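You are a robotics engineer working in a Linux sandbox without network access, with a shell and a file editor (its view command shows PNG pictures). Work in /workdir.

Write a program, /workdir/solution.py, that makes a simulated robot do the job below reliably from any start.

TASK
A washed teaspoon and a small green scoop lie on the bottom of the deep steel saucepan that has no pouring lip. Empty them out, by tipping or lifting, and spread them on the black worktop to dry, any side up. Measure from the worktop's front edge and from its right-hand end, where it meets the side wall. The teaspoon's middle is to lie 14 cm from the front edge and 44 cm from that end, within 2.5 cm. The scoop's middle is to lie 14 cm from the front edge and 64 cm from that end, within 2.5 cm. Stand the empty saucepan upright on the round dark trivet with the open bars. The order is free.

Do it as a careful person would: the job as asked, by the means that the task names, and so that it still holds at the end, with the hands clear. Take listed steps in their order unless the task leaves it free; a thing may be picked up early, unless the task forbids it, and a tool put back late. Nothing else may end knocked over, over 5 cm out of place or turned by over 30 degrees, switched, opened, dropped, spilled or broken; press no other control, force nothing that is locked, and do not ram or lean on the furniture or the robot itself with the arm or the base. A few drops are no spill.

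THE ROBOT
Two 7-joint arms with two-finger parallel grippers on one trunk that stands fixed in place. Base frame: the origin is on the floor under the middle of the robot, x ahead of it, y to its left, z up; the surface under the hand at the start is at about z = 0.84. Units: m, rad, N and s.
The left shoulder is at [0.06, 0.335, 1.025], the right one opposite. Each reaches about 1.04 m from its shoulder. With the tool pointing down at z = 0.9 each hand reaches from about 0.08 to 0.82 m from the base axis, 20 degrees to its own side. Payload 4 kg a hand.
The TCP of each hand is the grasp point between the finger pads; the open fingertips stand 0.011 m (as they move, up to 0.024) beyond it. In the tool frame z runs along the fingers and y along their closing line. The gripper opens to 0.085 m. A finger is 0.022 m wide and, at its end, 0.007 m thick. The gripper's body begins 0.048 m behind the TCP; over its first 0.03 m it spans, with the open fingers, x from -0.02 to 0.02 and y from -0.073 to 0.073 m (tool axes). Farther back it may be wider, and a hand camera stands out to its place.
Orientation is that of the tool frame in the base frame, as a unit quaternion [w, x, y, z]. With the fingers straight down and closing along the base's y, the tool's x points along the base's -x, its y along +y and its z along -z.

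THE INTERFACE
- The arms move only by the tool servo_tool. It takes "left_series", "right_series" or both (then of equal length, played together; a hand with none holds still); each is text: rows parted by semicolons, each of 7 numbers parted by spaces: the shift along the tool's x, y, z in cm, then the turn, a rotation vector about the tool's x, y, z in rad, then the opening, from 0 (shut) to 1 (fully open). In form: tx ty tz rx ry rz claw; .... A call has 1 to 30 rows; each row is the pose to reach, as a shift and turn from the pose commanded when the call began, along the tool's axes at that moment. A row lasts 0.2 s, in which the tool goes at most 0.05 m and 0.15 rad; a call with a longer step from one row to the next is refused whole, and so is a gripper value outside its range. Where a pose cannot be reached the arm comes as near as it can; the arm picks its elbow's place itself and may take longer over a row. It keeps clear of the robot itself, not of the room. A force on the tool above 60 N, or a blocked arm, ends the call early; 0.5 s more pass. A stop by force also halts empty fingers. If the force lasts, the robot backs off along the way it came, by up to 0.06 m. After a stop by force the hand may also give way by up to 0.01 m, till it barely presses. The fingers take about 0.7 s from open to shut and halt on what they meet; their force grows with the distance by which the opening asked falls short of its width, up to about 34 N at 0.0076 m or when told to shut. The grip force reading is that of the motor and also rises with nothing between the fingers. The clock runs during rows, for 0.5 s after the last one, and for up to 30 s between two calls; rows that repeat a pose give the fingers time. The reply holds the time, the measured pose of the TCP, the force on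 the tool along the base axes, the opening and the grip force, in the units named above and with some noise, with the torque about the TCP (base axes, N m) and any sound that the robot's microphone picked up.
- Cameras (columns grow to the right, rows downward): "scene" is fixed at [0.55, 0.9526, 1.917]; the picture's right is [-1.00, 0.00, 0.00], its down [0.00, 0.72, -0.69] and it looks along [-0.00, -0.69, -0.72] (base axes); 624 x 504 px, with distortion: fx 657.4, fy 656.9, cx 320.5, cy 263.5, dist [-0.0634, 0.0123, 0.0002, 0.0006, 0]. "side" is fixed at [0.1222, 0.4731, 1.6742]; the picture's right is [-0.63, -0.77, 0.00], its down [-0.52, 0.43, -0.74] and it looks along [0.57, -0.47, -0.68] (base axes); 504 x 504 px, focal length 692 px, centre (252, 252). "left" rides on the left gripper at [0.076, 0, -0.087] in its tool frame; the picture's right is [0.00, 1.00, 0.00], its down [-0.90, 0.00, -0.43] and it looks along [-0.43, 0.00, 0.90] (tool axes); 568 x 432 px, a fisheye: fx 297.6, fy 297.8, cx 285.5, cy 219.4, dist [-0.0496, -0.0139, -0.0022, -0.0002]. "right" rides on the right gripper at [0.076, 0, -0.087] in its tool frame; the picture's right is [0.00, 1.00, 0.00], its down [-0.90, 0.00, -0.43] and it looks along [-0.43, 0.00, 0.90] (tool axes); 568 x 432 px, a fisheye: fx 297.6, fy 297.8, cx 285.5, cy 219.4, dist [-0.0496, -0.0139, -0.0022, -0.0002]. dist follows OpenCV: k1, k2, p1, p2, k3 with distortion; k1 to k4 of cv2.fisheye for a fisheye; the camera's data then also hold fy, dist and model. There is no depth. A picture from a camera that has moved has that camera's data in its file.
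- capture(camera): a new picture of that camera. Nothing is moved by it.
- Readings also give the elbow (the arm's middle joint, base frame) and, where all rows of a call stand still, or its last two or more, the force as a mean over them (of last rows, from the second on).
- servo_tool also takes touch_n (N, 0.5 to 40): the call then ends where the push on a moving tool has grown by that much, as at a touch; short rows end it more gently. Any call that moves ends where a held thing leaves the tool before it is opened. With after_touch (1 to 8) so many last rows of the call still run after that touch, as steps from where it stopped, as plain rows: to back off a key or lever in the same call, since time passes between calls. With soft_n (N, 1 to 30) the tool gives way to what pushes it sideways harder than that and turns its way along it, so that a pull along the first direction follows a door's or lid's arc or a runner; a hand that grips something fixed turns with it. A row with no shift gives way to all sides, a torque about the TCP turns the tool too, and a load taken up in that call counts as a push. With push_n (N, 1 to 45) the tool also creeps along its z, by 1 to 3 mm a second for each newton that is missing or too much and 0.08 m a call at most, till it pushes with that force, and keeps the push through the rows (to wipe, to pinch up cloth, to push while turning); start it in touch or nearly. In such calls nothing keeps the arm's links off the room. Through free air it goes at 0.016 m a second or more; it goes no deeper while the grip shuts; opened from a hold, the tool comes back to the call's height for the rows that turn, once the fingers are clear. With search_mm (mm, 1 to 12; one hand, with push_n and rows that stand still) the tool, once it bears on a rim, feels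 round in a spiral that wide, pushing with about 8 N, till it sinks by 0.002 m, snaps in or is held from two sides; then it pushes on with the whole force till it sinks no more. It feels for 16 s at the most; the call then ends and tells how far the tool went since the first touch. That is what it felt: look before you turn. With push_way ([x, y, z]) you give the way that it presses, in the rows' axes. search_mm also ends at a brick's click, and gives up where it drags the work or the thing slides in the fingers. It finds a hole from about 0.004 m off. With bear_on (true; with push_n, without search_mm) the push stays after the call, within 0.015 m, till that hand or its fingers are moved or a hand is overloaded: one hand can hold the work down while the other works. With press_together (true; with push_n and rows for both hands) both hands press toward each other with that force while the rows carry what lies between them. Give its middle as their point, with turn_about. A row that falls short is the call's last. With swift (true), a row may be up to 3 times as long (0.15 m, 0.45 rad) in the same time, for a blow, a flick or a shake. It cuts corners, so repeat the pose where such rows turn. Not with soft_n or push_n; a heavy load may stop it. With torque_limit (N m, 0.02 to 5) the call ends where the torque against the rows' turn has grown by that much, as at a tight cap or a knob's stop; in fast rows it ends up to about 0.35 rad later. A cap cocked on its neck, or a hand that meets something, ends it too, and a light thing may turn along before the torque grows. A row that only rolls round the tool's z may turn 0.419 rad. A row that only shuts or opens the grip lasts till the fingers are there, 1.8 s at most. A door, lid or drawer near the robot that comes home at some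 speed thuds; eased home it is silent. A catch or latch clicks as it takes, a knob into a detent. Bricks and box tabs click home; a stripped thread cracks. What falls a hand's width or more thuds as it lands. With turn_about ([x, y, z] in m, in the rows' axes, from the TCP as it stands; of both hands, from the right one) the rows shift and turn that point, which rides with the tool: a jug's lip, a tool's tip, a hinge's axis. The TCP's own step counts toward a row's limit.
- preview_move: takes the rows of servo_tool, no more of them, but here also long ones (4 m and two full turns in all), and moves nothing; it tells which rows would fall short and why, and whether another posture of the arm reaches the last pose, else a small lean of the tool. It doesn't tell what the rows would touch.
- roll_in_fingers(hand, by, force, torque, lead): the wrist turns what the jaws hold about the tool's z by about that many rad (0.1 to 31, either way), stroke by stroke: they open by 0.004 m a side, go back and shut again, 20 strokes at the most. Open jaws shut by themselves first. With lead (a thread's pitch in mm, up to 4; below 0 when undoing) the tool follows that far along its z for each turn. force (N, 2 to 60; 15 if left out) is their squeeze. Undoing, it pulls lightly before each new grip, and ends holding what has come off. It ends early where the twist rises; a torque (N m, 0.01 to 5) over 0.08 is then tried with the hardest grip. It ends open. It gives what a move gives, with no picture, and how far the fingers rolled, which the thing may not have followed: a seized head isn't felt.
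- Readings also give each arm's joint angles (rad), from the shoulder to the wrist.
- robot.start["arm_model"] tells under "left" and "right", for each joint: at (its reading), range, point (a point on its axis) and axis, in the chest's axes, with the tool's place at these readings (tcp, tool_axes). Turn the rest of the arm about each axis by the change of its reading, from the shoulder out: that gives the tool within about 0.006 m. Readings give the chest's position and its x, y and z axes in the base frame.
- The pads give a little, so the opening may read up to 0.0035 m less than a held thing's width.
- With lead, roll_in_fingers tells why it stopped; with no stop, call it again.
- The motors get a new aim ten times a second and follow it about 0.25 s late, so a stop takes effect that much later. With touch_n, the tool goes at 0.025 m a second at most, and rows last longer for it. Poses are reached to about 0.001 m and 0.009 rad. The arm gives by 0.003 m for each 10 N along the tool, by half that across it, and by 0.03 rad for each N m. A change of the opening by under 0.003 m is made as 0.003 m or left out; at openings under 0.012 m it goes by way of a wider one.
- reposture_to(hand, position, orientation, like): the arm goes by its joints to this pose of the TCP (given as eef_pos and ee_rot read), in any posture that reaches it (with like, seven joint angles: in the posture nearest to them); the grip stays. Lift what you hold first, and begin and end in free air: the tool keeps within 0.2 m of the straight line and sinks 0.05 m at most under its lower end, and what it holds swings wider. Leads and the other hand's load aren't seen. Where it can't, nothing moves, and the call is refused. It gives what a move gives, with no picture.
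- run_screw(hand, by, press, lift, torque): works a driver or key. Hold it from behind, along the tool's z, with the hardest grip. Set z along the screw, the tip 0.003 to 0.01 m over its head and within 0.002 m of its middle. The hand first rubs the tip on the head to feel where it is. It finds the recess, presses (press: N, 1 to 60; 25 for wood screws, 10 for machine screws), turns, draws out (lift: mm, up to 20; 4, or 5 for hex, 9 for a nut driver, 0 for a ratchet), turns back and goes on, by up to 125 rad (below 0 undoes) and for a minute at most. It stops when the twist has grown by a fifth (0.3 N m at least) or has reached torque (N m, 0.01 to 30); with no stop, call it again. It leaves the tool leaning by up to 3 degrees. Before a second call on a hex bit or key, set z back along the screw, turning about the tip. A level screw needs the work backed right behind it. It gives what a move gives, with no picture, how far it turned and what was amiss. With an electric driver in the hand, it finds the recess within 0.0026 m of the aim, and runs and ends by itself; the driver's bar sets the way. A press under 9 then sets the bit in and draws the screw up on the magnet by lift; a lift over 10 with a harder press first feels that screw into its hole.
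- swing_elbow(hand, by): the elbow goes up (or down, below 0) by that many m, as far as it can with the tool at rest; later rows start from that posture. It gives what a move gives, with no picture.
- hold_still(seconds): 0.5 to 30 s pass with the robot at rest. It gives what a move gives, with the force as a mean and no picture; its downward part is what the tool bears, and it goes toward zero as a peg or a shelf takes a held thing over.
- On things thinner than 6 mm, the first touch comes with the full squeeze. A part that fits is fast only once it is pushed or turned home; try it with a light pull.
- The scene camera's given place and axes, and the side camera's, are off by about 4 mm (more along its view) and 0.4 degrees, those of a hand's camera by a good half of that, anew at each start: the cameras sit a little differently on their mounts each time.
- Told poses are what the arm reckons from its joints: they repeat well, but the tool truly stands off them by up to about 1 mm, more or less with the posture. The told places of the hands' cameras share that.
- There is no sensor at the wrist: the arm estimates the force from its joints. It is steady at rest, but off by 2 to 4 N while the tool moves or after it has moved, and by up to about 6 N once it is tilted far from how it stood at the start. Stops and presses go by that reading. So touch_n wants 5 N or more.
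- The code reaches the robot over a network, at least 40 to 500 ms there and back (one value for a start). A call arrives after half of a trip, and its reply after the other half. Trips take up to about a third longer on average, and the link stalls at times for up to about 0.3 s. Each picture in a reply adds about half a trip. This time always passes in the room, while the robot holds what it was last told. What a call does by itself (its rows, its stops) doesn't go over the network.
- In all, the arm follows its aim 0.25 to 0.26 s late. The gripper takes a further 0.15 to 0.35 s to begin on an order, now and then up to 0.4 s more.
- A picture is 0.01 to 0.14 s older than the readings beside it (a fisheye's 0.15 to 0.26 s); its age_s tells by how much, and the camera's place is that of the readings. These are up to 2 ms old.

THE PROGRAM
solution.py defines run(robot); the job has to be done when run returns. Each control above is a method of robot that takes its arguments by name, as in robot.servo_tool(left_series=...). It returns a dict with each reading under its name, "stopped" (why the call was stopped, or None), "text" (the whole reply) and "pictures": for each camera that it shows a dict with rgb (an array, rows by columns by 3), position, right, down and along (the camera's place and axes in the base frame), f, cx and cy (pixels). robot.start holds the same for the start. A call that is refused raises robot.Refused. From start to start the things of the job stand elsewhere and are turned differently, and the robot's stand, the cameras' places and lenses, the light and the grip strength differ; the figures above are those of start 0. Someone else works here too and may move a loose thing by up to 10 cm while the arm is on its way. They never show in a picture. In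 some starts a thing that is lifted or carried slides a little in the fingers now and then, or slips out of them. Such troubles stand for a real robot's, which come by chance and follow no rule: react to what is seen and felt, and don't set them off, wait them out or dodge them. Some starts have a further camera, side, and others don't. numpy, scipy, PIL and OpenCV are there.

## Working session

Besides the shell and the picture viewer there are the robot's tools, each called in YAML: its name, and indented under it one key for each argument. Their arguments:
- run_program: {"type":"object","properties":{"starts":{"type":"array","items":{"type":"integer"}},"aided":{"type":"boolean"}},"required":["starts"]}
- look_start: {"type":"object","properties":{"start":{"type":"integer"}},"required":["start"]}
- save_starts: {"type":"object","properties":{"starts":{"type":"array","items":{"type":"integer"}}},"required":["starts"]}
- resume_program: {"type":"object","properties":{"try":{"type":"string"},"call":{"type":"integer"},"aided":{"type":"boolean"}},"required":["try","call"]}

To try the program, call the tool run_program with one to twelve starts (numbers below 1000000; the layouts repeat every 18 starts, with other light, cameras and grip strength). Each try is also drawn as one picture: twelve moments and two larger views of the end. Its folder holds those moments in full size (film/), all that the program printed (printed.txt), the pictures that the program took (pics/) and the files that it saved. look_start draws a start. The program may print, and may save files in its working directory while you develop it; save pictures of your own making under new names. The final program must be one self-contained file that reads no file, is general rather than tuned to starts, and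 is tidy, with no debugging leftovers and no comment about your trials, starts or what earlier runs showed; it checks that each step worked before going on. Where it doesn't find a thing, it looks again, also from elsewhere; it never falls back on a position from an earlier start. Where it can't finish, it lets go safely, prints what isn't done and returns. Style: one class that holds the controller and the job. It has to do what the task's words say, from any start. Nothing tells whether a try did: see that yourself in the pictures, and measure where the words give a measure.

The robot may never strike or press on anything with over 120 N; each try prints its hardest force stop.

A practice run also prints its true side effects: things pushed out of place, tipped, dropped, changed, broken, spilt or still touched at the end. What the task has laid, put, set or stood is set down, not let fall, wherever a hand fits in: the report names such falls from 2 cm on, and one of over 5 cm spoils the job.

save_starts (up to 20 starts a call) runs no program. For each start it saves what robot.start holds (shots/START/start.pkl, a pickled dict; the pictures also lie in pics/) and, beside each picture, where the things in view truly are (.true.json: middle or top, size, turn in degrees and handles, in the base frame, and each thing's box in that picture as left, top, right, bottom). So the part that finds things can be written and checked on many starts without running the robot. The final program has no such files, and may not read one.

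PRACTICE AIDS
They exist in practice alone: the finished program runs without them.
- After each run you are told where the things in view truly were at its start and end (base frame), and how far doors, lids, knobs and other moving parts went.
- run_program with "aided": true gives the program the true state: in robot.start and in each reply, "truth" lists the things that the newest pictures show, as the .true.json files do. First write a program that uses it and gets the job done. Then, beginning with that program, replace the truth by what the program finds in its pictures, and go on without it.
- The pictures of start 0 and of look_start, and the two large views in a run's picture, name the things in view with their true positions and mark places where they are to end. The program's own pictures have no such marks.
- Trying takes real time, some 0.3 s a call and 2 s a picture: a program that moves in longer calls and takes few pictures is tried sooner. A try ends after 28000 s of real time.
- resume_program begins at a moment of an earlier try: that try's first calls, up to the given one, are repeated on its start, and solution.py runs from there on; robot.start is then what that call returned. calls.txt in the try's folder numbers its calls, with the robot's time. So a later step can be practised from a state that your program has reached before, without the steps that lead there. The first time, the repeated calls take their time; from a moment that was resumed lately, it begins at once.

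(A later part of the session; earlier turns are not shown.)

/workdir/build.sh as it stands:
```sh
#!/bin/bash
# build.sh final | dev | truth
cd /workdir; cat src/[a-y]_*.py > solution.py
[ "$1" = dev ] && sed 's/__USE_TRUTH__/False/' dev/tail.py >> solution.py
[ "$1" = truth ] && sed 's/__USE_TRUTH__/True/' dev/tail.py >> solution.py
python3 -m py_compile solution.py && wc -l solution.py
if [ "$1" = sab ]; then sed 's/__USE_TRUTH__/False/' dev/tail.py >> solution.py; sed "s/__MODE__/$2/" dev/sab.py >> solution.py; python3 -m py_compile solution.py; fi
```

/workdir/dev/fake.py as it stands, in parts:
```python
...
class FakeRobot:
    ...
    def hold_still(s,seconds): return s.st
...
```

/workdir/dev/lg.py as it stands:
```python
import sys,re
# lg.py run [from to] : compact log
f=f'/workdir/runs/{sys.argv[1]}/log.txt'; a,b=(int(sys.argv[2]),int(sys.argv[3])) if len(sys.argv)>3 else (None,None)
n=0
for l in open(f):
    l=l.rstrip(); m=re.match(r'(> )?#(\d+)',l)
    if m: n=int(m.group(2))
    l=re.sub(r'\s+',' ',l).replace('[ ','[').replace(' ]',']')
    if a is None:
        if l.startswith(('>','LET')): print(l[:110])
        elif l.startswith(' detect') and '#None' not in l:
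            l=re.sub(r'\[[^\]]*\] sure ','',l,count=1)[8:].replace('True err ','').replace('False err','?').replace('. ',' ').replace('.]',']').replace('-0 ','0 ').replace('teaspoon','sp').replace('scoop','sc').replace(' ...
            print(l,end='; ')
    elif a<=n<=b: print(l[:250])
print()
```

run_program:
  starts: [2001,2002,2003,2004,2005,2006,2007,2008,2009,2010,2011,2012]

```text
start 2001: the program ran to its end; ended at 223 s after 102 calls; force stops 0; side effects: none; picture: runs/026_start2001/film.png
truly, at the start (base frame, m): teaspoon middle [0.71, 0.1, 0.852], turned -90.0 degrees; black stone worktop top [0.69, 0.35, 0.84], turned -90.0 degrees; measuring scoop middle [0.66, 0.126, 0.854], turned -90.0 degrees; saucepan middle [0.773, 0.1, 0.889], turned 0.0 degrees; trivet middle [0.856, -0.252, 0.849], turned -155.0 degrees; jar lid middle [0.645, 0.358, 0.943], turned -90.0 degrees; dish cloth middle [0.453, -0.388, 0.843], its own corners [[0.369, -0.298, 0.843], [0.363, -0.467, 0.843], [0.532, -0.474, 0.844], [0.537, -0.305, 0.843]], 100% lying open; kettle plug middle [0.476, -0.507, 1.028], turned 180.0 degrees; side wall socket switch middle [0.522, -0.517, 1.04], turned to 0.0 degrees (shut 0.0, open 10.0); milk powder jar middle [0.645, 0.358, 0.894], turned -90.0 degrees; kettle base middle [0.62, -0.415, 0.852], turned -28.0 degrees
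truly, at the end (base frame, m): teaspoon middle [0.49, -0.098, 0.847], turned -86.0 degrees; black stone worktop top [0.69, 0.35, 0.84], turned -90.0 degrees; measuring scoop middle [0.489, 0.101, 0.849], turned 122.0 degrees; saucepan middle [0.769, -0.264, 0.907], turned -172.0 degrees; trivet middle [0.856, -0.252, 0.849], turned -155.0 degrees; kettle plug middle [0.476, -0.507, 1.028], turned 180.0 degrees; side wall socket switch middle [0.522, -0.517, 1.04], turned to 0.0 degrees (shut 0.0, open 10.0); dish cloth middle [0.453, -0.388, 0.843], its own corners [[0.369, -0.298, 0.843], [0.363, -0.467, 0.843], [0.532, -0.474, 0.844], [0.537, -0.305, 0.843]], 100% lying open; kettle base middle [0.62, -0.415, 0.852], turned -28.0 degrees; jar lid middle [0.645, 0.358, 0.943], turned -90.0 degrees; kettle cord middle [0.634, -0.509, 0.864]; milk powder jar middle [0.645, 0.358, 0.894], turned -90.0 degrees
truly, parts that move: side wall socket switch turns from 0 (shut) to 10 (open) degrees: 0 at the start, 0 to 0 on the way, 0 at the end; top drawer slides from 0 (shut) to 567 (open) mm: 0 at the start, 0 to 0 on the way, 0 at the end; left food cupboard door turns from 0 (shut) to 108 (open) degrees: 0 at the start, 0 to 0 on the way, 0 at the end
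All is in place.

start 2002: the program ran to its end; ended at 222 s after 95 calls; force stops 0; side effects: none; picture: runs/026_start2002/film.png
truly, at the start (base frame, m): teaspoon middle [0.76, 0.1, 0.852], turned -90.0 degrees; black stone worktop top [0.74, 0.35, 0.84], turned -90.0 degrees; measuring scoop middle [0.71, 0.126, 0.854], turned -90.0 degrees; saucepan middle [0.823, 0.1, 0.889], turned 0.0 degrees; trivet middle [0.677, -0.16, 0.849], turned 97.0 degrees; dish cloth middle [0.503, -0.388, 0.843], its own corners [[0.419, -0.298, 0.843], [0.413, -0.467, 0.843], [0.582, -0.474, 0.844], [0.587, -0.305, 0.843]], 100% lying open; kettle plug middle [0.526, -0.507, 1.028], turned 180.0 degrees; jar lid middle [0.695, 0.358, 0.943], turned -90.0 degrees; side wall socket switch middle [0.572, -0.517, 1.04], turned to 0.0 degrees (shut 0.0, open 10.0); milk powder jar middle [0.695, 0.358, 0.894], turned -90.0 degrees; kettle base middle [0.67, -0.415, 0.852], turned -28.0 degrees
truly, at the end (base frame, m): teaspoon middle [0.54, -0.106, 0.847], turned -108.0 degrees; black stone worktop top [0.74, 0.35, 0.84], turned -90.0 degrees; measuring scoop middle [0.539, 0.097, 0.849], turned 134.0 degrees; saucepan middle [0.596, -0.164, 0.907], turned -177.0 degrees; trivet middle [0.677, -0.16, 0.849], turned 97.0 degrees; kettle plug middle [0.526, -0.507, 1.028], turned 180.0 degrees; side wall socket switch middle [0.572, -0.517, 1.04], turned to 0.0 degrees (shut 0.0, open 10.0); dish cloth middle [0.503, -0.388, 0.843], its own corners [[0.419, -0.298, 0.843], [0.413, -0.467, 0.843], [0.582, -0.474, 0.844], [0.587, -0.305, 0.843]], 100% lying open; kettle base middle [0.67, -0.415, 0.852], turned -28.0 degrees; jar lid middle [0.695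, 0.358, 0.943], turned -90.0 degrees; kettle cord middle [0.684, -0.509, 0.864]
truly, parts that move: side wall socket switch turns from 0 (shut) to 10 (open) degrees: 0 at the start, 0 to 0 on the way, 0 at the end; top drawer slides from 0 (shut) to 567 (open) mm: 0 at the start, 0 to 0 on the way, 0 at the end
All is in place.

start 2003: the program ran to its end; ended at 228 s after 97 calls; force stops 0; side effects: none; picture: runs/026_start2003/film.png
truly, at the start (base frame, m): teaspoon middle [0.76, 0.1, 0.852], turned -90.0 degrees; black stone worktop top [0.74, 0.35, 0.84], turned -90.0 degrees; measuring scoop middle [0.71, 0.126, 0.854], turned -90.0 degrees; saucepan middle [0.823, 0.1, 0.889], turned 0.0 degrees; trivet middle [0.887, -0.171, 0.849], turned 25.0 degrees; kettle plug middle [0.526, -0.507, 1.028], turned 180.0 degrees; jar lid middle [0.695, 0.358, 0.943], turned -90.0 degrees; dish cloth middle [0.503, -0.388, 0.843], its own corners [[0.419, -0.298, 0.843], [0.413, -0.467, 0.843], [0.582, -0.474, 0.844], [0.587, -0.305, 0.843]], 100% lying open; side wall socket switch middle [0.572, -0.517, 1.04], turned to 0.0 degrees (shut 0.0, open 10.0); milk powder jar middle [0.695, 0.358, 0.894], turned -90.0 degrees; kettle base middle [0.67, -0.415, 0.852], turned -28.0 degrees
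truly, at the end (base frame, m): teaspoon middle [0.544, -0.1, 0.847], turned -91.0 degrees; black stone worktop top [0.74, 0.35, 0.84], turned -90.0 degrees; measuring scoop middle [0.543, 0.104, 0.849], turned 139.0 degrees; saucepan middle [0.819, -0.221, 0.907], turned -144.0 degrees; trivet middle [0.887, -0.171, 0.849], turned 25.0 degrees; kettle plug middle [0.526, -0.507, 1.028], turned 180.0 degrees; side wall socket switch middle [0.572, -0.517, 1.04], turned to 0.0 degrees (shut 0.0, open 10.0); dish cloth middle [0.503, -0.388, 0.843], its own corners [[0.419, -0.298, 0.843], [0.413, -0.467, 0.843], [0.582, -0.474, 0.844], [0.587, -0.305, 0.843]], 100% lying open; kettle base middle [0.67, -0.415, 0.852], turned -28.0 degrees; jar lid middle [0.695, 0.358, 0.943], turned -90.0 degrees; kettle cord middle [0.684, -0.509, 0.864]
truly, parts that move: side wall socket switch turns from 0 (shut) to 10 (open) degrees: 0 at the start, 0 to 0 on the way, 0 at the end; top drawer slides from 0 (shut) to 567 (open) mm: 0 at the start, 0 to 0 on the way, 0 at the end
All is in place.

start 2004: the program ran to its end; ended at 269 s after 99 calls; force stops 0; side effects: none; picture: runs/026_start2004/film.png
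truly, at the start (base frame, m): teaspoon middle [0.76, 0.15, 0.852], turned -90.0 degrees; black stone worktop top [0.74, 0.4, 0.84], turned -90.0 degrees; measuring scoop middle [0.71, 0.176, 0.854], turned -90.0 degrees; saucepan middle [0.823, 0.15, 0.889], turned 0.0 degrees; trivet middle [0.992, -0.082, 0.849], turned 152.0 degrees; jar lid middle [0.695, 0.408, 0.943], turned -90.0 degrees; milk powder jar middle [0.695, 0.408, 0.894], turned -90.0 degrees; kettle plug middle [0.526, -0.457, 1.028], turned 180.0 degrees
truly, at the end (base frame, m): teaspoon middle [0.543, -0.053, 0.847], turned -92.0 degrees; black stone worktop top [0.74, 0.4, 0.84], turned -90.0 degrees; measuring scoop middle [0.541, 0.15, 0.849], turned 132.0 degrees; saucepan middle [0.912, -0.109, 0.907], turned -160.0 degrees; trivet middle [0.992, -0.082, 0.849], turned 152.0 degrees; kettle plug middle [0.526, -0.457, 1.028], turned 180.0 degrees; side wall socket switch middle [0.572, -0.467, 1.04], turned to 0.0 degrees (shut 0.0, open 10.0); dish cloth middle [0.503, -0.338, 0.843], its own corners [[0.419, -0.248, 0.843], [0.413, -0.417, 0.843], [0.582, -0.424, 0.844], [0.587, -0.255, 0.843]], 100% lying open; kettle base middle [0.67, -0.365, 0.852], turned -28.0 degrees; jar lid middle [0.695, 0.408, 0.943], turned -90.0 degrees; kettle cord middle [0.684, -0.459, 0.864]
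truly, parts that move: side wall socket switch turns from 0 (shut) to 10 (open) degrees: 0 at the start, 0 to 0 on the way, 0 at the end; top drawer slides from 0 (shut) to 567 (open) mm: 0 at the start, 0 to 0 on the way, 0 at the end; second drawer slides from 0 (shut) to 567 (open) mm: 0 at the start, 0 to 0 on the way, 0 at the end; left food cupboard door turns from 0 (shut) to 108 (open) degrees: 0 at the start, 0 to 0 on the way, 0 at the end
All is in place.

start 2005: the program ran to its end; ended at 349 s after 129 calls; force stops 0; side effects: none; picture: runs/026_start2005/film.png
truly, at the start (base frame, m): teaspoon middle [0.76, 0.1, 0.852], turned -90.0 degrees; black stone worktop top [0.74, 0.35, 0.84], turned -90.0 degrees; measuring scoop middle [0.71, 0.126, 0.854], turned -90.0 degrees; saucepan middle [0.823, 0.1, 0.889], turned 0.0 degrees; trivet middle [0.778, -0.16, 0.849], turned -117.0 degrees; jar lid middle [0.695, 0.358, 0.943], turned -90.0 degrees; milk powder jar middle [0.695, 0.358, 0.894], turned -90.0 degrees; kettle plug middle [0.526, -0.507, 1.028], turned 180.0 degrees
truly, at the end (base frame, m): teaspoon middle [0.532, -0.098, 0.847], turned -105.0 degrees; black stone worktop top [0.74, 0.35, 0.84], turned -90.0 degrees; measuring scoop middle [0.54, 0.093, 0.849], turned 132.0 degrees; saucepan middle [0.716, -0.11, 0.907], turned 143.0 degrees; trivet middle [0.778, -0.16, 0.849], turned -117.0 degrees; kettle plug middle [0.526, -0.507, 1.028], turned 180.0 degrees; side wall socket switch middle [0.572, -0.517, 1.04], turned to 0.0 degrees (shut 0.0, open 10.0); dish cloth middle [0.503, -0.388, 0.843], its own corners [[0.419, -0.298, 0.843], [0.413, -0.467, 0.843], [0.582, -0.474, 0.844],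 [0.587, -0.305, 0.843]], 100% lying open; kettle base middle [0.67, -0.415, 0.852], turned -28.0 degrees; jar lid middle [0.695, 0.358, 0.943], turned -90.0 degrees; kettle cord middle [0.684, -0.509, 0.864]
truly, parts that move: side wall socket switch turns from 0 (shut) to 10 (open) degrees: 0 at the start, 0 to 0 on the way, 0 at the end; top drawer slides from 0 (shut) to 567 (open) mm: 0 at the start, 0 to 0 on the way, 0 at the end; second drawer slides from 0 (shut) to 567 (open) mm: 0 at the start, 0 to 0 on the way, 0 at the end; left food cupboard door turns from 0 (shut) to 108 (open) degrees: 0 at the start, 0 to 0 on the way, 0 at the end
All is in place.

start 2006: the program ran to its end; ended at 251 s after 100 calls; force stops 0; side effects: none; picture: runs/026_start2006/film.png
truly, at the start (base frame, m): teaspoon middle [0.76, 0.15, 0.852], turned -90.0 degrees; black stone worktop top [0.74, 0.4, 0.84], turned -90.0 degrees; measuring scoop middle [0.71, 0.176, 0.854], turned -90.0 degrees; saucepan middle [0.823, 0.15, 0.889], turned 0.0 degrees; trivet middle [0.917, -0.173, 0.849], turned 123.0 degrees; kettle plug middle [0.526, -0.457, 1.028], turned 180.0 degrees; jar lid middle [0.695, 0.408, 0.943], turned -90.0 degrees; side wall socket switch middle [0.572, -0.467, 1.04], turned to 0.0 degrees (shut 0.0, open 10.0); dish cloth middle [0.503, -0.338, 0.843], its own corners [[0.419, -0.248, 0.843], [0.413, -0.417, 0.843], [0.582, -0.424, 0.844], [0.587, -0.255, 0.843]], 100% lying open
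truly, at the end (base frame, m): teaspoon middle [0.536, -0.055, 0.847], turned -115.0 degrees; black stone worktop top [0.74, 0.4, 0.84], turned -90.0 degrees; measuring scoop middle [0.538, 0.149, 0.849], turned 139.0 degrees; saucepan middle [0.836, -0.203, 0.907], turned -158.0 degrees; trivet middle [0.917, -0.173, 0.849], turned 123.0 degrees; kettle plug middle [0.526, -0.457, 1.028], turned 180.0 degrees; side wall socket switch middle [0.572, -0.467, 1.04], turned to 0.0 degrees (shut 0.0, open 10.0); dish cloth middle [0.503, -0.338, 0.843], its own corners [[0.419, -0.248, 0.843], [0.413, -0.417, 0.843], [0.582, -0.424, 0.844], [0.587, -0.255, 0.843]], 100% lying open; kettle base middle [0.67, -0.365, 0.852], turned -28.0 degrees; jar lid middle [0.695, 0.408, 0.943], turned -90.0 degrees; kettle cord middle [0.684, -0.459, 0.864]
truly, parts that move: side wall socket switch turns from 0 (shut) to 10 (open) degrees: 0 at the start, 0 to 0 on the way, 0 at the end; top drawer slides from 0 (shut) to 567 (open) mm: 0 at the start, 0 to 0 on the way, 0 at the end
All is in place.

start 2007: the program ran to its end; ended at 332 s after 121 calls; force stops 0; side effects: none; picture: runs/026_start2007/film.png
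truly, at the start (base frame, m): teaspoon middle [0.71, 0.15, 0.852], turned -90.0 degrees; black stone worktop top [0.69, 0.4, 0.84], turned -90.0 degrees; measuring scoop middle [0.66, 0.176, 0.854], turned -90.0 degrees; saucepan middle [0.773, 0.15, 0.889], turned 0.0 degrees; trivet middle [0.855, -0.224, 0.849], turned 66.0 degrees; kettle plug middle [0.476, -0.457, 1.028], turned 180.0 degrees; jar lid middle [0.645, 0.408, 0.943], turned -90.0 degrees; side wall socket switch middle [0.522, -0.467, 1.04], turned to 0.0 degrees (shut 0.0, open 10.0); milk powder jar middle [0.645, 0.408, 0.894], turned -90.0 degrees; dish cloth middle [0.453, -0.338, 0.843], its own corners [[0.369, -0.248, 0.843], [0.363, -0.417, 0.843], [0.532, -0.424, 0.844], [0.537, -0.255, 0.843]], 100% lying open
truly, at the end (base frame, m): teaspoon middle [0.497, -0.049, 0.847], turned -90.0 degrees; black stone worktop top [0.69, 0.4, 0.84], turned -90.0 degrees; measuring scoop middle [0.49, 0.149, 0.849], turned -93.0 degrees; saucepan middle [0.769, -0.224, 0.907], turned 179.0 degrees; trivet middle [0.855, -0.224, 0.849], turned 66.0 degrees; kettle plug middle [0.476, -0.457, 1.028], turned 180.0 degrees; side wall socket switch middle [0.522, -0.467, 1.04], turned to 0.0 degrees (shut 0.0, open 10.0); dish cloth middle [0.453, -0.338, 0.843], its own corners [[0.369, -0.248, 0.843], [0.363, -0.417, 0.843], [0.532, -0.424, 0.844], [0.537, -0.255, 0.843]], 100% lying open; jar lid middle [0.645, 0.408, 0.943], turned -90.0 degrees; kettle base middle [0.62, -0.365, 0.852], turned -28.0 degrees; kettle cord middle [0.634, -0.459, 0.864]; milk powder jar middle [0.645, 0.408, 0.894], turned -90.0 degrees
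truly, parts that move: side wall socket switch turns from 0 (shut) to 10 (open) degrees: 0 at the start, 0 to 0 on the way, 0 at the end; top drawer slides from 0 (shut) to 567 (open) mm: 0 at the start, 0 to 0 on the way, 0 at the end; second drawer slides from 0 (shut) to 567 (open) mm: 0 at the start, 0 to 0 on the way, 0 at the end; left food cupboard door turns from 0 (shut) to 108 (open) degrees: 0 at the start, 0 to 0 on the way, 0 at the end
Trouble: the left hand fell short (stopped in row 6 (left hand): the held thing left the tool; the commanded pose is now the measured one).
All is in place.

start 2008: the program ran to its end; ended at 266 s after 127 calls; force stops 0; side effects: none; picture: runs/026_start2008/film.png
truly, at the start (base frame, m): teaspoon middle [0.71, 0.15, 0.852], turned -90.0 degrees; black stone worktop top [0.69, 0.4, 0.84], turned -90.0 degrees; measuring scoop middle [0.66, 0.176, 0.854], turned -90.0 degrees; saucepan middle [0.773, 0.15, 0.889], turned 0.0 degrees; trivet middle [0.96, -0.186, 0.849], turned -3.0 degrees; dish cloth middle [0.453, -0.338, 0.843], its own corners [[0.369, -0.248, 0.843], [0.363, -0.417, 0.843], [0.532, -0.424, 0.844], [0.537, -0.255, 0.843]], 100% lying open; jar lid middle [0.645, 0.408, 0.943], turned -90.0 degrees; kettle plug middle [0.476, -0.457, 1.028], turned 180.0 degrees; side wall socket switch middle [0.522, -0.467, 1.04], turned to 0.0 degrees (shut 0.0, open 10.0); milk powder jar middle [0.645, 0.408, 0.894], turned -90.0 degrees; kettle base middle [0.62, -0.365, 0.852], turned -28.0 degrees
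truly, at the end (base frame, m): teaspoon middle [0.491, -0.054, 0.847], turned -92.0 degrees; black stone worktop top [0.69, 0.4, 0.84], turned -90.0 degrees; measuring scoop middle [0.491, 0.147, 0.849], turned 178.0 degrees; saucepan middle [0.873, -0.194, 0.907], turned -173.0 degrees; trivet middle [0.96, -0.186, 0.849], turned -3.0 degrees; kettle plug middle [0.476, -0.457, 1.028], turned 180.0 degrees; side wall socket switch middle [0.522, -0.467, 1.04], turned to 0.0 degrees (shut 0.0, open 10.0); dish cloth middle [0.453, -0.338, 0.843], its own corners [[0.369, -0.248, 0.843], [0.363, -0.417, 0.843], [0.532, -0.424, 0.844], [0.537, -0.255, 0.843]], 100% lying open; jar lid middle [0.645, 0.408, 0.943], turned -90.0 degrees; kettle base middle [0.62, -0.365, 0.852], turned -28.0 degrees; kettle cord middle [0.634, -0.459, 0.864]; milk powder jar middle [0.645, 0.408, 0.894], turned -90.0 degrees
truly, parts that move: side wall socket switch turns from 0 (shut) to 10 (open) degrees: 0 at the start, 0 to 0 on the way, 0 at the end; top drawer slides from 0 (shut) to 567 (open) mm: 0 at the start, 0 to 0 on the way, 0 at the end; second drawer slides from 0 (shut) to 567 (open) mm: 0 at the start, 0 to 0 on the way, 0 at the end; left food cupboard door turns from 0 (shut) to 108 (open) degrees: 0 at the start, 0 to 0 on the way, 0 at the end
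Trouble: the left hand fell short (stopped in row 11 (left hand): the held thing left the tool; the commanded pose is now the measured one).
All is in place.

start 2009: the program ran to its end; ended at 277 s after 107 calls; force stops 0; side effects: none; picture: runs/026_start2009/film.png
truly, at the start (base frame, m): teaspoon middle [0.71, 0.15, 0.852], turned -90.0 degrees; black stone worktop top [0.69, 0.4, 0.84], turned -90.0 degrees; measuring scoop middle [0.66, 0.176, 0.854], turned -90.0 degrees; saucepan middle [0.773, 0.15, 0.889], turned 0.0 degrees; trivet middle [0.883, -0.148, 0.849], turned 148.0 degrees; jar lid middle [0.645, 0.408, 0.943], turned -90.0 degrees; milk powder jar middle [0.645, 0.408, 0.894], turned -90.0 degrees; kettle plug middle [0.476, -0.457, 1.028], turned 180.0 degrees; side wall socket switch middle [0.522, -0.467, 1.04], turned to 0.0 degrees (shut 0.0, open 10.0); dish cloth middle [0.453, -0.338, 0.843], its own corners [[0.369, -0.248, 0.843], [0.363, -0.417, 0.843], [0.532, -0.424, 0.844], [0.537, -0.255, 0.843]], 100% lying open
truly, at the end (base frame, m): teaspoon middle [0.494, -0.049, 0.847], turned -90.0 degrees; black stone worktop top [0.69, 0.4, 0.84], turned -90.0 degrees; measuring scoop middle [0.491, 0.152, 0.849], turned -92.0 degrees; saucepan middle [0.801, -0.158, 0.907], turned -173.0 degrees; trivet middle [0.883, -0.148, 0.849], turned 148.0 degrees; kettle plug middle [0.476, -0.457, 1.028], turned 180.0 degrees; side wall socket switch middle [0.522, -0.467, 1.04], turned to 0.0 degrees (shut 0.0, open 10.0); dish cloth middle [0.453, -0.338, 0.843], its own corners [[0.369, -0.248, 0.843], [0.363, -0.417, 0.843], [0.532, -0.424, 0.844], [0.537, -0.255, 0.843]], 100% lying open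; jar lid middle [0.645, 0.408, 0.943], turned -90.0 degrees; kettle base middle [0.62, -0.365, 0.852], turned -28.0 degrees; kettle cord middle [0.634, -0.459, 0.864]; milk powder jar middle [0.645, 0.408, 0.894], turned -90.0 degrees
truly, parts that move: side wall socket switch turns from 0 (shut) to 10 (open) degrees: 0 at the start, 0 to 0 on the way, 0 at the end; top drawer slides from 0 (shut) to 567 (open) mm: 0 at the start, 0 to 0 on the way, 0 at the end; left food cupboard door turns from 0 (shut) to 108 (open) degrees: 0 at the start, 0 to 0 on the way, 0 at the end
All is in place.

start 2010: the program ran to its end; ended at 233 s after 100 calls; force stops 0; side effects: none; picture: runs/026_start2010/film.png
truly, at the start (base frame, m): teaspoon middle [0.76, 0.15, 0.852], turned -90.0 degrees; black stone worktop top [0.74, 0.4, 0.84], turned -90.0 degrees; measuring scoop middle [0.71, 0.176, 0.854], turned -90.0 degrees; saucepan middle [0.823, 0.15, 0.889], turned 0.0 degrees; trivet middle [0.923, -0.164, 0.849], turned 130.0 degrees; jar lid middle [0.695, 0.408, 0.943], turned -90.0 degrees; kettle plug middle [0.526, -0.457, 1.028], turned 180.0 degrees; milk powder jar middle [0.695, 0.408, 0.894], turned -90.0 degrees; side wall socket switch middle [0.572, -0.467, 1.04], turned to 0.0 degrees (shut 0.0, open 10.0); dish cloth middle [0.503, -0.338, 0.843], its own corners [[0.419, -0.248, 0.843], [0.413, -0.417, 0.843], [0.582, -0.424, 0.844], [0.587, -0.255, 0.843]], 100% lying open
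truly, at the end (base frame, m): teaspoon middle [0.54, -0.052, 0.847], turned -89.0 degrees; black stone worktop top [0.74, 0.4, 0.84], turned -90.0 degrees; measuring scoop middle [0.537, 0.15, 0.849], turned 135.0 degrees; saucepan middle [0.839, -0.19, 0.907], turned -160.0 degrees; trivet middle [0.923, -0.164, 0.849], turned 130.0 degrees; kettle plug middle [0.526, -0.457, 1.028], turned 180.0 degrees; side wall socket switch middle [0.572, -0.467, 1.04], turned to 0.0 degrees (shut 0.0, open 10.0); dish cloth middle [0.503, -0.338, 0.843], its own corners [[0.419, -0.248, 0.843], [0.413, -0.417, 0.843], [0.582, -0.424, 0.844], [0.587, -0.255, 0.843]], 100% lying open; kettle base middle [0.67, -0.365, 0.852], turned -28.0 degrees; jar lid middle [0.695, 0.408, 0.943], turned -90.0 degrees; kettle cord middle [0.684, -0.459, 0.864]
truly, parts that move: side wall socket switch turns from 0 (shut) to 10 (open) degrees: 0 at the start, 0 to 0 on the way, 0 at the end; top drawer slides from 0 (shut) to 567 (open) mm: 0 at the start, 0 to 0 on the way, 0 at the end; left food cupboard door turns from 0 (shut) to 108 (open) degrees: 0 at the start, 0 to 0 on the way, 0 at the end
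All is in place.

start 2011: the program ran to its end; ended at 286 s after 125 calls; force stops 0; side effects: none; picture: runs/026_start2011/film.png
truly, at the start (base frame, m): teaspoon middle [0.61, 0.1, 0.852], turned -90.0 degrees; black stone worktop top [0.59, 0.35, 0.84], turned -90.0 degrees; measuring scoop middle [0.56, 0.126, 0.854], turned -90.0 degrees; saucepan middle [0.673, 0.1, 0.889], turned 0.0 degrees; trivet middle [0.844, -0.135, 0.849], turned -167.0 degrees; jar lid middle [0.545, 0.358, 0.943], turned -90.0 degrees; kettle plug middle [0.376, -0.507, 1.028], turned -180.0 degrees; side wall socket switch middle [0.422, -0.517, 1.04], turned to 0.0 degrees (shut 0.0, open 10.0); milk powder jar middle [0.545, 0.358, 0.894], turned -90.0 degrees; dish cloth middle [0.353, -0.387, 0.843], its own corners [[0.269, -0.298, 0.843], [0.264, -0.466, 0.843], [0.432, -0.474, 0.844], [0.437, -0.305, 0.843]], 100% lying open
truly, at the end (base frame, m): teaspoon middle [0.39, -0.101, 0.847], turned -92.0 degrees; black stone worktop top [0.59, 0.35, 0.84], turned -90.0 degrees; measuring scoop middle [0.394, 0.1, 0.849], turned -80.0 degrees; saucepan middle [0.76, -0.117, 0.907], turned 167.0 degrees; trivet middle [0.844, -0.135, 0.849], turned -167.0 degrees; kettle plug middle [0.376, -0.507, 1.028], turned -180.0 degrees; side wall socket switch middle [0.422, -0.517, 1.04], turned to 0.0 degrees (shut 0.0, open 10.0); dish cloth middle [0.353, -0.387, 0.843], its own corners [[0.269, -0.298, 0.843], [0.264, -0.466, 0.843], [0.432, -0.474, 0.844], [0.437, -0.305, 0.843]], 100% lying open; jar lid middle [0.545, 0.358, 0.943], turned -90.0 degrees; kettle base middle [0.52, -0.415, 0.852], turned -28.0 degrees; kettle cord middle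 [0.534, -0.508, 0.864]; milk powder jar middle [0.545, 0.358, 0.894], turned -90.0 degrees
truly, parts that move: side wall socket switch turns from 0 (shut) to 10 (open) degrees: 0 at the start, 0 to 0 on the way, 0 at the end; top drawer slides from 0 (shut) to 567 (open) mm: 0 at the start, 0 to 0 on the way, 0 at the end; left food cupboard door turns from 0 (shut) to 108 (open) degrees: 0 at the start, 0 to 0 on the way, 0 at the end; second drawer slides from 0 (shut) to 567 (open) mm: 0 at the start, 0 to 0 on the way, 0 at the end
All is in place.

start 2012: the program ran to its end; ended at 488 s after 192 calls; force stops 0; side effects: none; picture: runs/026_start2012/film.png
truly, at the start (base frame, m): teaspoon middle [0.76, 0.1, 0.852], turned -90.0 degrees; black stone worktop top [0.74, 0.35, 0.84], turned -90.0 degrees; measuring scoop middle [0.71, 0.126, 0.854], turned -90.0 degrees; saucepan middle [0.823, 0.1, 0.889], turned 0.0 degrees; trivet middle [0.95, -0.211, 0.849], turned -48.0 degrees; kettle plug middle [0.526, -0.507, 1.028], turned 180.0 degrees; dish cloth middle [0.503, -0.388, 0.843], its own corners [[0.419, -0.298, 0.843], [0.413, -0.467, 0.843], [0.582, -0.474, 0.844], [0.587, -0.305, 0.843]], 100% lying open
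truly, at the end (base frame, m): teaspoon middle [0.542, -0.105, 0.848], turned -141.0 degrees; black stone worktop top [0.74, 0.35, 0.84], turned -90.0 degrees; measuring scoop middle [0.54, 0.099, 0.849], turned 127.0 degrees; saucepan middle [0.875, -0.24, 0.907], turned -158.0 degrees; trivet middle [0.95, -0.211, 0.849], turned -48.0 degrees; kettle plug middle [0.526, -0.507, 1.028], turned 180.0 degrees; side wall socket switch middle [0.572, -0.517, 1.04], turned to 0.0 degrees (shut 0.0, open 10.0); dish cloth middle [0.503, -0.388, 0.843], its own corners [[0.419, -0.298, 0.843], [0.413, -0.467, 0.843], [0.582, -0.474, 0.844], [0.587, -0.305, 0.843]], 100% lying open; kettle base middle [0.67, -0.415, 0.852], turned -28.0 degrees; jar lid middle [0.695, 0.358, 0.943], turned -90.0 degrees; kettle cord middle [0.684, -0.509, 0.864]
truly, parts that move: side wall socket switch turns from 0 (shut) to 10 (open) degrees: 0 at the start, 0 to 0 on the way, 0 at the end; top drawer slides from 0 (shut) to 567 (open) mm: 0 at the start, 0 to 0 on the way, 0 at the end; second drawer slides from 0 (shut) to 567 (open) mm: 0 at the start, 0 to 0 on the way, 0 at the end; left food cupboard door turns from 0 (shut) to 108 (open) degrees: 0 at the start, 0 to 0 on the way, 0 at the end
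Trouble: the left hand fell short (stopped in row 17 (left hand): the held thing left the tool; the commanded pose is now the measured one).
Trouble: the left hand fell short (stopped in row 3 (left hand): the held thing left the tool; the commanded pose is now the measured one).
Trouble: the left hand fell short (stopped in row 8 (left hand): the held thing left the tool; the commanded pose is now the measured one).
Trouble: the left hand fell short (stopped in row 1 (left hand): the held thing left the tool; the commanded pose is now the measured one).
Trouble: the left hand fell short (stopped in row 8 (left hand): the held thing left the tool; the commanded pose is now the measured one).
All is in place.
```

View /workdir/runs/026_start2012/film.png

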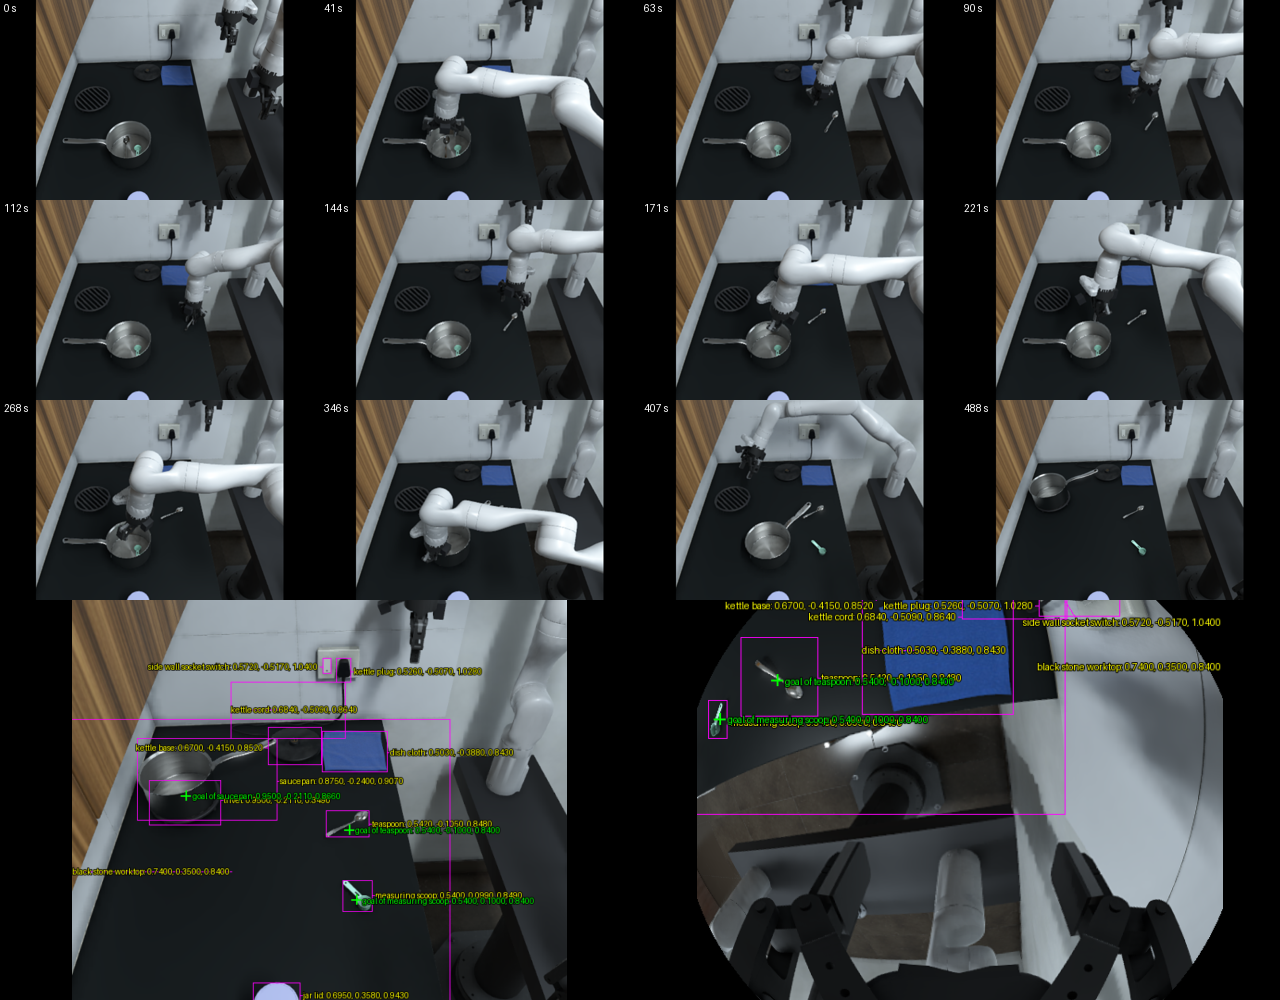

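```bash
cd /workdir && for s in 2012 2008 2005; do awk '{printf "%s%s ", ($4=="hold_still"? "[" $1 ":" $2 "]" : ""), substr($4,1,1)}' runs/026_start$s/calls.txt | tr -d ' '; echo; done; ls runs/026_start2012/pics | grep png | tr '\n' ' '
```

```text
rrcrcrrcrscsssssss[19:64.1]hsrscrcrrrcrcrcrsssssss[42:120.5]hsrscrcrssssssss[58:161.7]hsrscrcrcrssssssss[76:208.4]hsrscrcrssssssss[92:256.7]hsrscrcrsssssssssssrscrcrscscsssssssssrscrscssssssssssrscrcrrcrscscsscscscscscscsscscssssrscrrrcrcrcr
rrcrcrrcrscssssssssssrscrcrscsssssss[37:97.0]hsrscrcrrrcrcrcrsssssssssssrscrcrscscssssssssrscrrcrscscsscscscscscscscscsscssssrscrrcrcrcr
rrcrcrcrrscssssssssssrscrcrscscssssssssrscrscssssssssssrscrcrscscsscssssssrscrscscsscsssssrrrscrscscsscscscsscscscsssssrrcrcrcrcr
000_left.png 000_right.png 000_scene.png 000_side.png 005_right.png 007_right.png 011_left.png 015_left.png 031_left.png 034_left.png 039_left.png 042_left.png 045_left.png 062_left.png 064_left.png 083_left.png 085_left.png 088_left.png 105_left.png 107_left.png 124_left.png 126_left.png 143_left.png 145_left.png 149_left.png 151_left.png 164_left.png 168_left.png 182_left.png 184_left.png 188_right.png 191_right.png 193_right.png 196_right.png 198_right.png 200_right.png 203_right.png 205_right.png 207_right.png 210_right.png 212_right.png 220_right.png 224_right.png 226_right.png 229_right.png 
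```

```bash
cd /workdir && python3 -c "
import cv2,numpy as np
ns=('015','034','039','042','045','064','085','088','107','126','145','149')
ims=[]
for n in ns:
    im=cv2.imread(f'runs/026_start2012/pics/{n}_left.png'); im=(255*(im/255.)**0.7).astype(np.uint8)[20:330,100:470].copy()
    cv2.putText(im,n,(5,20),0,0.6,(0,255,255),1); ims.append(im)
cv2.imwrite('/tmp/m.png',np.vstack([np.hstack(ims[i:i+4]) for i in (0,4,8)]))
"; ./build.sh dev
```

```text
1477 solution.py
```

View /tmp/m.png

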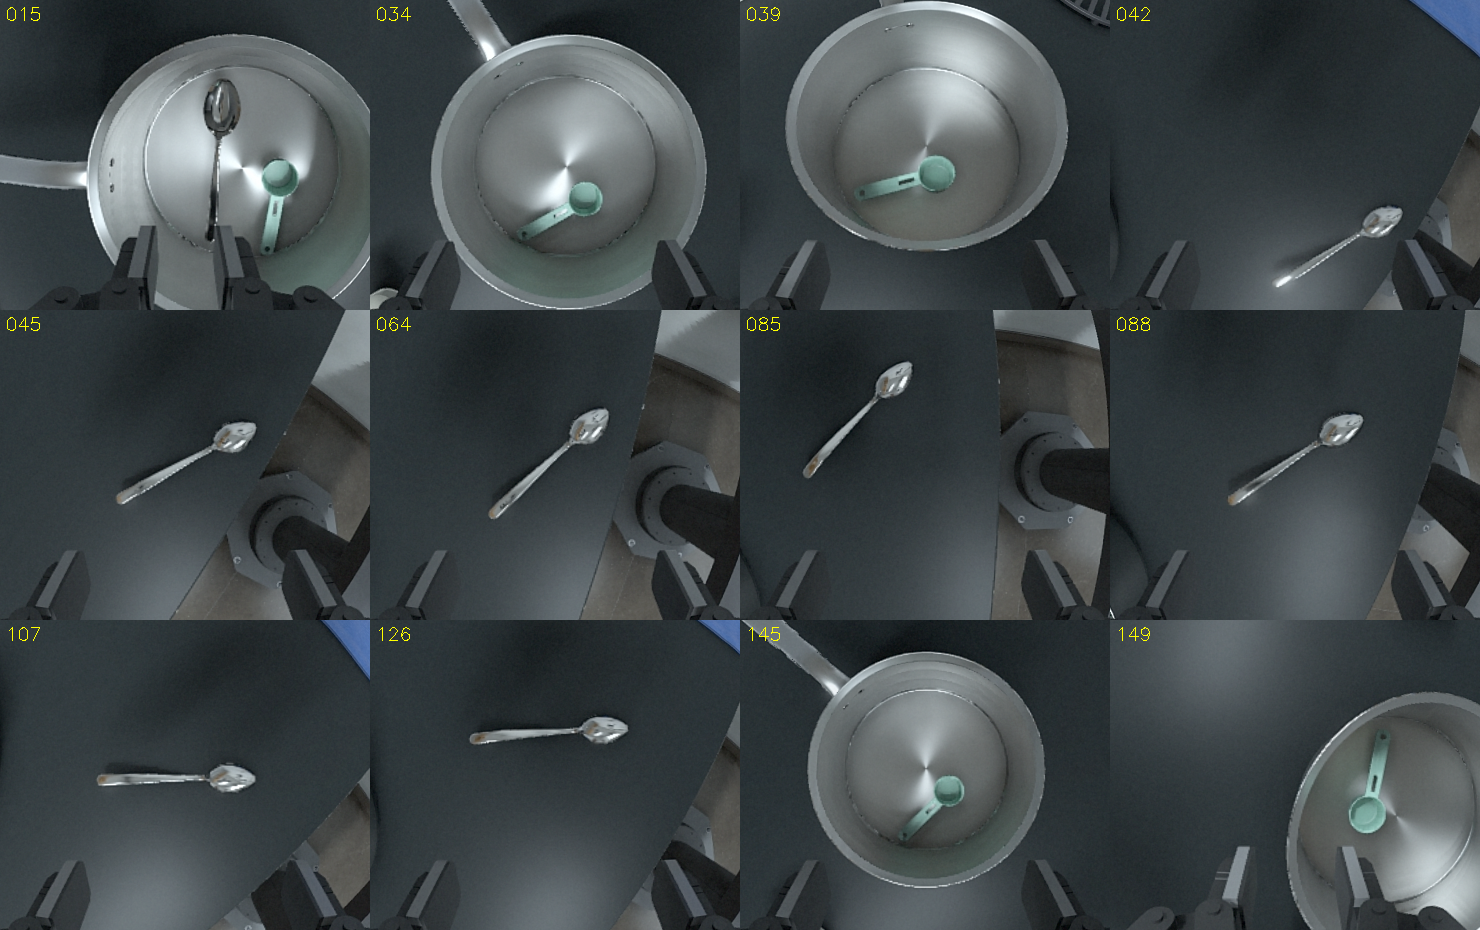

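run_program:
  starts: [2012]
  aided: true

```text
start 2012: the program ran to its end; ended at 242 s after 101 calls; force stops 0; side effects: none; picture: runs/027_start2012/film.png
truly, at the start (base frame, m): teaspoon middle [0.76, 0.1, 0.852], turned -90.0 degrees; black stone worktop top [0.74, 0.35, 0.84], turned -90.0 degrees; measuring scoop middle [0.71, 0.126, 0.854], turned -90.0 degrees; saucepan middle [0.823, 0.1, 0.889], turned 0.0 degrees; trivet middle [0.95, -0.211, 0.849], turned -48.0 degrees; kettle plug middle [0.526, -0.507, 1.028], turned 180.0 degrees; dish cloth middle [0.503, -0.388, 0.843], its own corners [[0.419, -0.298, 0.843], [0.413, -0.467, 0.843], [0.582, -0.474, 0.844], [0.587, -0.305, 0.843]], 100% lying open
truly, at the end (base frame, m): teaspoon middle [0.542, -0.104, 0.847], turned -88.0 degrees; black stone worktop top [0.74, 0.35, 0.84], turned -90.0 degrees; measuring scoop middle [0.539, 0.095, 0.849], turned 137.0 degrees; saucepan middle [0.879, -0.252, 0.907], turned -149.0 degrees; trivet middle [0.95, -0.211, 0.849], turned -48.0 degrees; kettle plug middle [0.526, -0.507, 1.028], turned 180.0 degrees; side wall socket switch middle [0.572, -0.517, 1.04], turned to 0.0 degrees (shut 0.0, open 10.0); dish cloth middle [0.503, -0.388, 0.843], its own corners [[0.419, -0.298, 0.843], [0.413, -0.467, 0.843], [0.582, -0.474, 0.844], [0.587, -0.305, 0.843]], 100% lying open; kettle base middle [0.67, -0.415, 0.852], turned -28.0 degrees; jar lid middle [0.695, 0.358, 0.943], turned -90.0 degrees; kettle cord middle [0.684, -0.509, 0.864]
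truly, parts that move: side wall socket switch turns from 0 (shut) to 10 (open) degrees: 0 at the start, 0 to 0 on the way, 0 at the end; top drawer slides from 0 (shut) to 567 (open) mm: 0 at the start, 0 to 0 on the way, 0 at the end; second drawer slides from 0 (shut) to 567 (open) mm: 0 at the start, 0 to 0 on the way, 0 at the end; left food cupboard door turns from 0 (shut) to 108 (open) degrees: 0 at the start, 0 to 0 on the way, 0 at the end
All is in place.
```

```bash
cd /workdir && cat > dev/probe.py <<'E'
import numpy as np
from scipy.spatial.transform import Rotation as R
np.set_printoptions(precision=4, suppress=True, linewidth=200)
def show(robot, rep, h, what="teaspoon"):
    cap = robot.capture(camera=h)
    w, x, y, z = rep[h + "_ee_rot"]; M = R.from_quat([x, y, z, w]).as_matrix(); p = np.array(rep[h + "_eef_pos"])
    t = [t for t in cap.get("truth", []) if t["name"] == what]
    print("tcp", p, "z", M[:, 2], "y", M[:, 1], "w", rep[h + "_width"], "g", rep[h + "_grip_force"])
    if t:
        t = t[0]; print("  in tool", M.T @ (np.array(t["centre"]) - p), "handle", M.T @ (np.array(t["handles"][0]) - p), {k: t[k] for k in ("centre", "yaw", "tilt", "foot_top_z")})
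def run(robot):
    h = "left"
    show(robot, robot.start, h)
    for i in range(3):
        rep = robot.hold_still(seconds=1.0)
        show(robot, rep, h)
E
cp dev/probe.py solution.py; python3 dev/lg.py 027_start2012 9 24 | sed -e 's/ q\[[^]]*\]//' | cut -c1-200
```

```text
#9 t38.3 repos l p[0.755 0.112 0.985] F[1.2 -0.6 0.7] M[0. 0.36 0.16] w0.0853 g0.1
#10 t40.0 servo l p[0.755 0.112 0.986] F[0.5 -1. 0.9] M[0.12 0.27 0.16] w0.0256 g0.1
#11 snap left fetch/fetch eye[0.741 0.044 1.079] pan[0.823 0.1 0.889]y0.0t0 trivet[0.95 -0.211 0.849]y-48.0t0 teaspoon[0.76 0.1 0.852]y-90.0t0 scoop[0.71 0.126 0.854]y-90.0t0
 detect check #11 0.96 3
 detect teaspoon #11 [0.76 0.098 0.845] sure True err [-2. -0. 0. 0.]
#12 t47.7 servo l 8 p[0.754 0.112 0.88] F[0.8 1.7 -0.6] M[-0.28 0.2 0.19] w0.0256 g0.1
#13 t49.9 servo l 6 p[0.755 0.112 0.871] F[-1.1 1.3 2.7] M[-0.24 0.04 0.08] w0.0256 g0.1
#14 t50.9 servo l p[0.755 0.113 0.876] F[-0.3 0.7 0.2] M[-0.21 0.12 0.07] w0.0256 g0.0
#15 t51.8 servo l p[0.754 0.113 0.871] F[-0.1 1.5 2.9] M[0.06 0.23 0.14] w0.0256 g0.0
#16 t53.3 servo l p[0.754 0.112 0.87] F[-0.3 0.2 0.3] M[0.02 0.03 0.24] w0.0072 g21.6
#17 t55.6 servo l p[0.755 0.112 0.986] F[0.7 1.4 -1.4] M[-0.17 0.16 0.17] w0.0072 g21.3
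#18 t60.9 servo l p[0.536 -0.09 0.886] F[-0.1 1.5 -0.5] M[-0.39 0.31 0.05] w0.0072 g21.5
#19 t63.8 servo l 6 p[0.537 -0.092 0.865] F[-0.8 0.2 1.2] M[-0.02 -0.01 0.27] w0.0072 g21.8
#20 t65.3 servo l p[0.537 -0.092 0.866] F[0.2 0.5 3.6] M[-0.13 0.02 0.08] w0.0248 g0.0
#21 t68.2 servo l p[0.537 -0.091 0.979] F[-0.8 0.5 -0.2] M[0.04 0.1 0.09] w0.0248 g0.1
#22 t69.8 repos l p[0.529 -0.055 0.996] F[0.8 0.1 0.8] M[0. 0.41 0.12] w0.0248 g0.1
#23 t71.5 servo l p[0.529 -0.055 0.996] F[0.7 0. 0.7] M[-0.03 0.38 0.15] w0.0853 g0.0
#24 snap left look/find eye[0.542 -0.103 1.101] pan[0.823 0.1 0.889]y0.0t0 trivet[0.95 -0.211 0.849]y-48.0t0 teaspoon[0.542 -0.104 0.847]y-88.0t0 scoop[0.71 0.126 0.854]y-90.0t0
 detect teaspoon #24 [0.543 -0.102 0.84] sure True err [2. -1. 0. -3.]
```

resume_program:
  try: "026_start2012"
  call: 17
  aided: true

```text
start 2012: the program ran to its end; ended at 65 s after 7 calls; force stops 0; side effects: teaspoon is still touched; picture: runs/028_start2012/film.png
truly, at the start (base frame, m): teaspoon middle [0.76, 0.1, 0.852], turned -90.0 degrees; black stone worktop top [0.74, 0.35, 0.84], turned -90.0 degrees; measuring scoop middle [0.71, 0.126, 0.854], turned -90.0 degrees; saucepan middle [0.823, 0.1, 0.889], turned 0.0 degrees; trivet middle [0.95, -0.211, 0.849], turned -48.0 degrees; kettle plug middle [0.526, -0.507, 1.028], turned 180.0 degrees; dish cloth middle [0.503, -0.388, 0.843], its own corners [[0.419, -0.298, 0.843], [0.413, -0.467, 0.843], [0.582, -0.474, 0.844], [0.587, -0.305, 0.843]], 100% lying open
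truly, at the end (base frame, m): teaspoon middle [0.759, 0.1, 0.969], turned -89.0 degrees; black stone worktop top [0.74, 0.35, 0.84], turned -90.0 degrees; measuring scoop middle [0.71, 0.126, 0.854], turned -90.0 degrees; saucepan middle [0.823, 0.1, 0.889], turned 0.0 degrees; trivet middle [0.95, -0.211, 0.849], turned -48.0 degrees; kettle plug middle [0.526, -0.507, 1.028], turned 180.0 degrees; jar lid middle [0.695, 0.358, 0.943], turned -90.0 degrees; side wall socket switch middle [0.572, -0.517, 1.04], turned to 0.0 degrees (shut 0.0, open 10.0); milk powder jar middle [0.695, 0.358, 0.894], turned -90.0 degrees; dish cloth middle [0.503, -0.388, 0.843], its own corners [[0.419, -0.298, 0.843], [0.413, -0.467, 0.843], [0.582, -0.474, 0.844], [0.587, -0.305, 0.843]], 100% lying open; kettle base middle [0.67, -0.415, 0.852], turned -28.0 degrees; top drawer middle [0.677, 0.455, 0.726], slid to 0.0 (shut 0.0, open 0.567); kettle cord middle [0.684, -0.509, 0.864]
truly, parts that move: side wall socket switch turns from 0 (shut) to 10 (open) degrees: 0 at the start, 0 to 0 on the way, 0 at the end; top drawer slides from 0 (shut) to 567 (open) mm: 0 at the start, 0 to 0 on the way, 0 at the end; second drawer slides from 0 (shut) to 567 (open) mm: 0 at the start, 0 to 0 on the way, 0 at the end
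tcp [0.7546 0.112  0.9856] z [ 0.2109 -0.0887 -0.9735] y [-0.976  -0.0747 -0.2047] w 0.0072 g 20.8
  in tool [ 0.0105 -0.      0.0182] handle [-0.0095 -0.0013  0.0174] {'centre': [0.759, 0.1, 0.969], 'yaw': -89.0, 'tilt': 4, 'foot_top_z': [0.96, 0.977]}
tcp [0.7545 0.1118 0.9863] z [ 0.2137 -0.0886 -0.9729] y [-0.9754 -0.0748 -0.2074] w 0.0072 g 21.4
  in tool [0.0102 0.0001 0.0188] handle [-0.0098 -0.0012  0.018 ] {'centre': [0.759, 0.1, 0.969], 'yaw': -89.0, 'tilt': 4, 'foot_top_z': [0.96, 0.977]}
tcp [0.7545 0.1118 0.9863] z [ 0.2137 -0.0886 -0.9729] y [-0.9754 -0.0748 -0.2074] w 0.0072 g 21.1
  in tool [0.0102 0.0001 0.0188] handle [-0.0098 -0.0012  0.018 ] {'centre': [0.759, 0.1, 0.969], 'yaw': -89.0, 'tilt': 4, 'foot_top_z': [0.96, 0.977]}
tcp [0.7545 0.1118 0.9863] z [ 0.2137 -0.0886 -0.9729] y [-0.9754 -0.0748 -0.2074] w 0.0072 g 21.4
  in tool [0.0102 0.0001 0.0188] handle [-0.0098 -0.0012  0.018 ] {'centre': [0.759, 0.1, 0.969], 'yaw': -89.0, 'tilt': 4, 'foot_top_z': [0.96, 0.977]}
```

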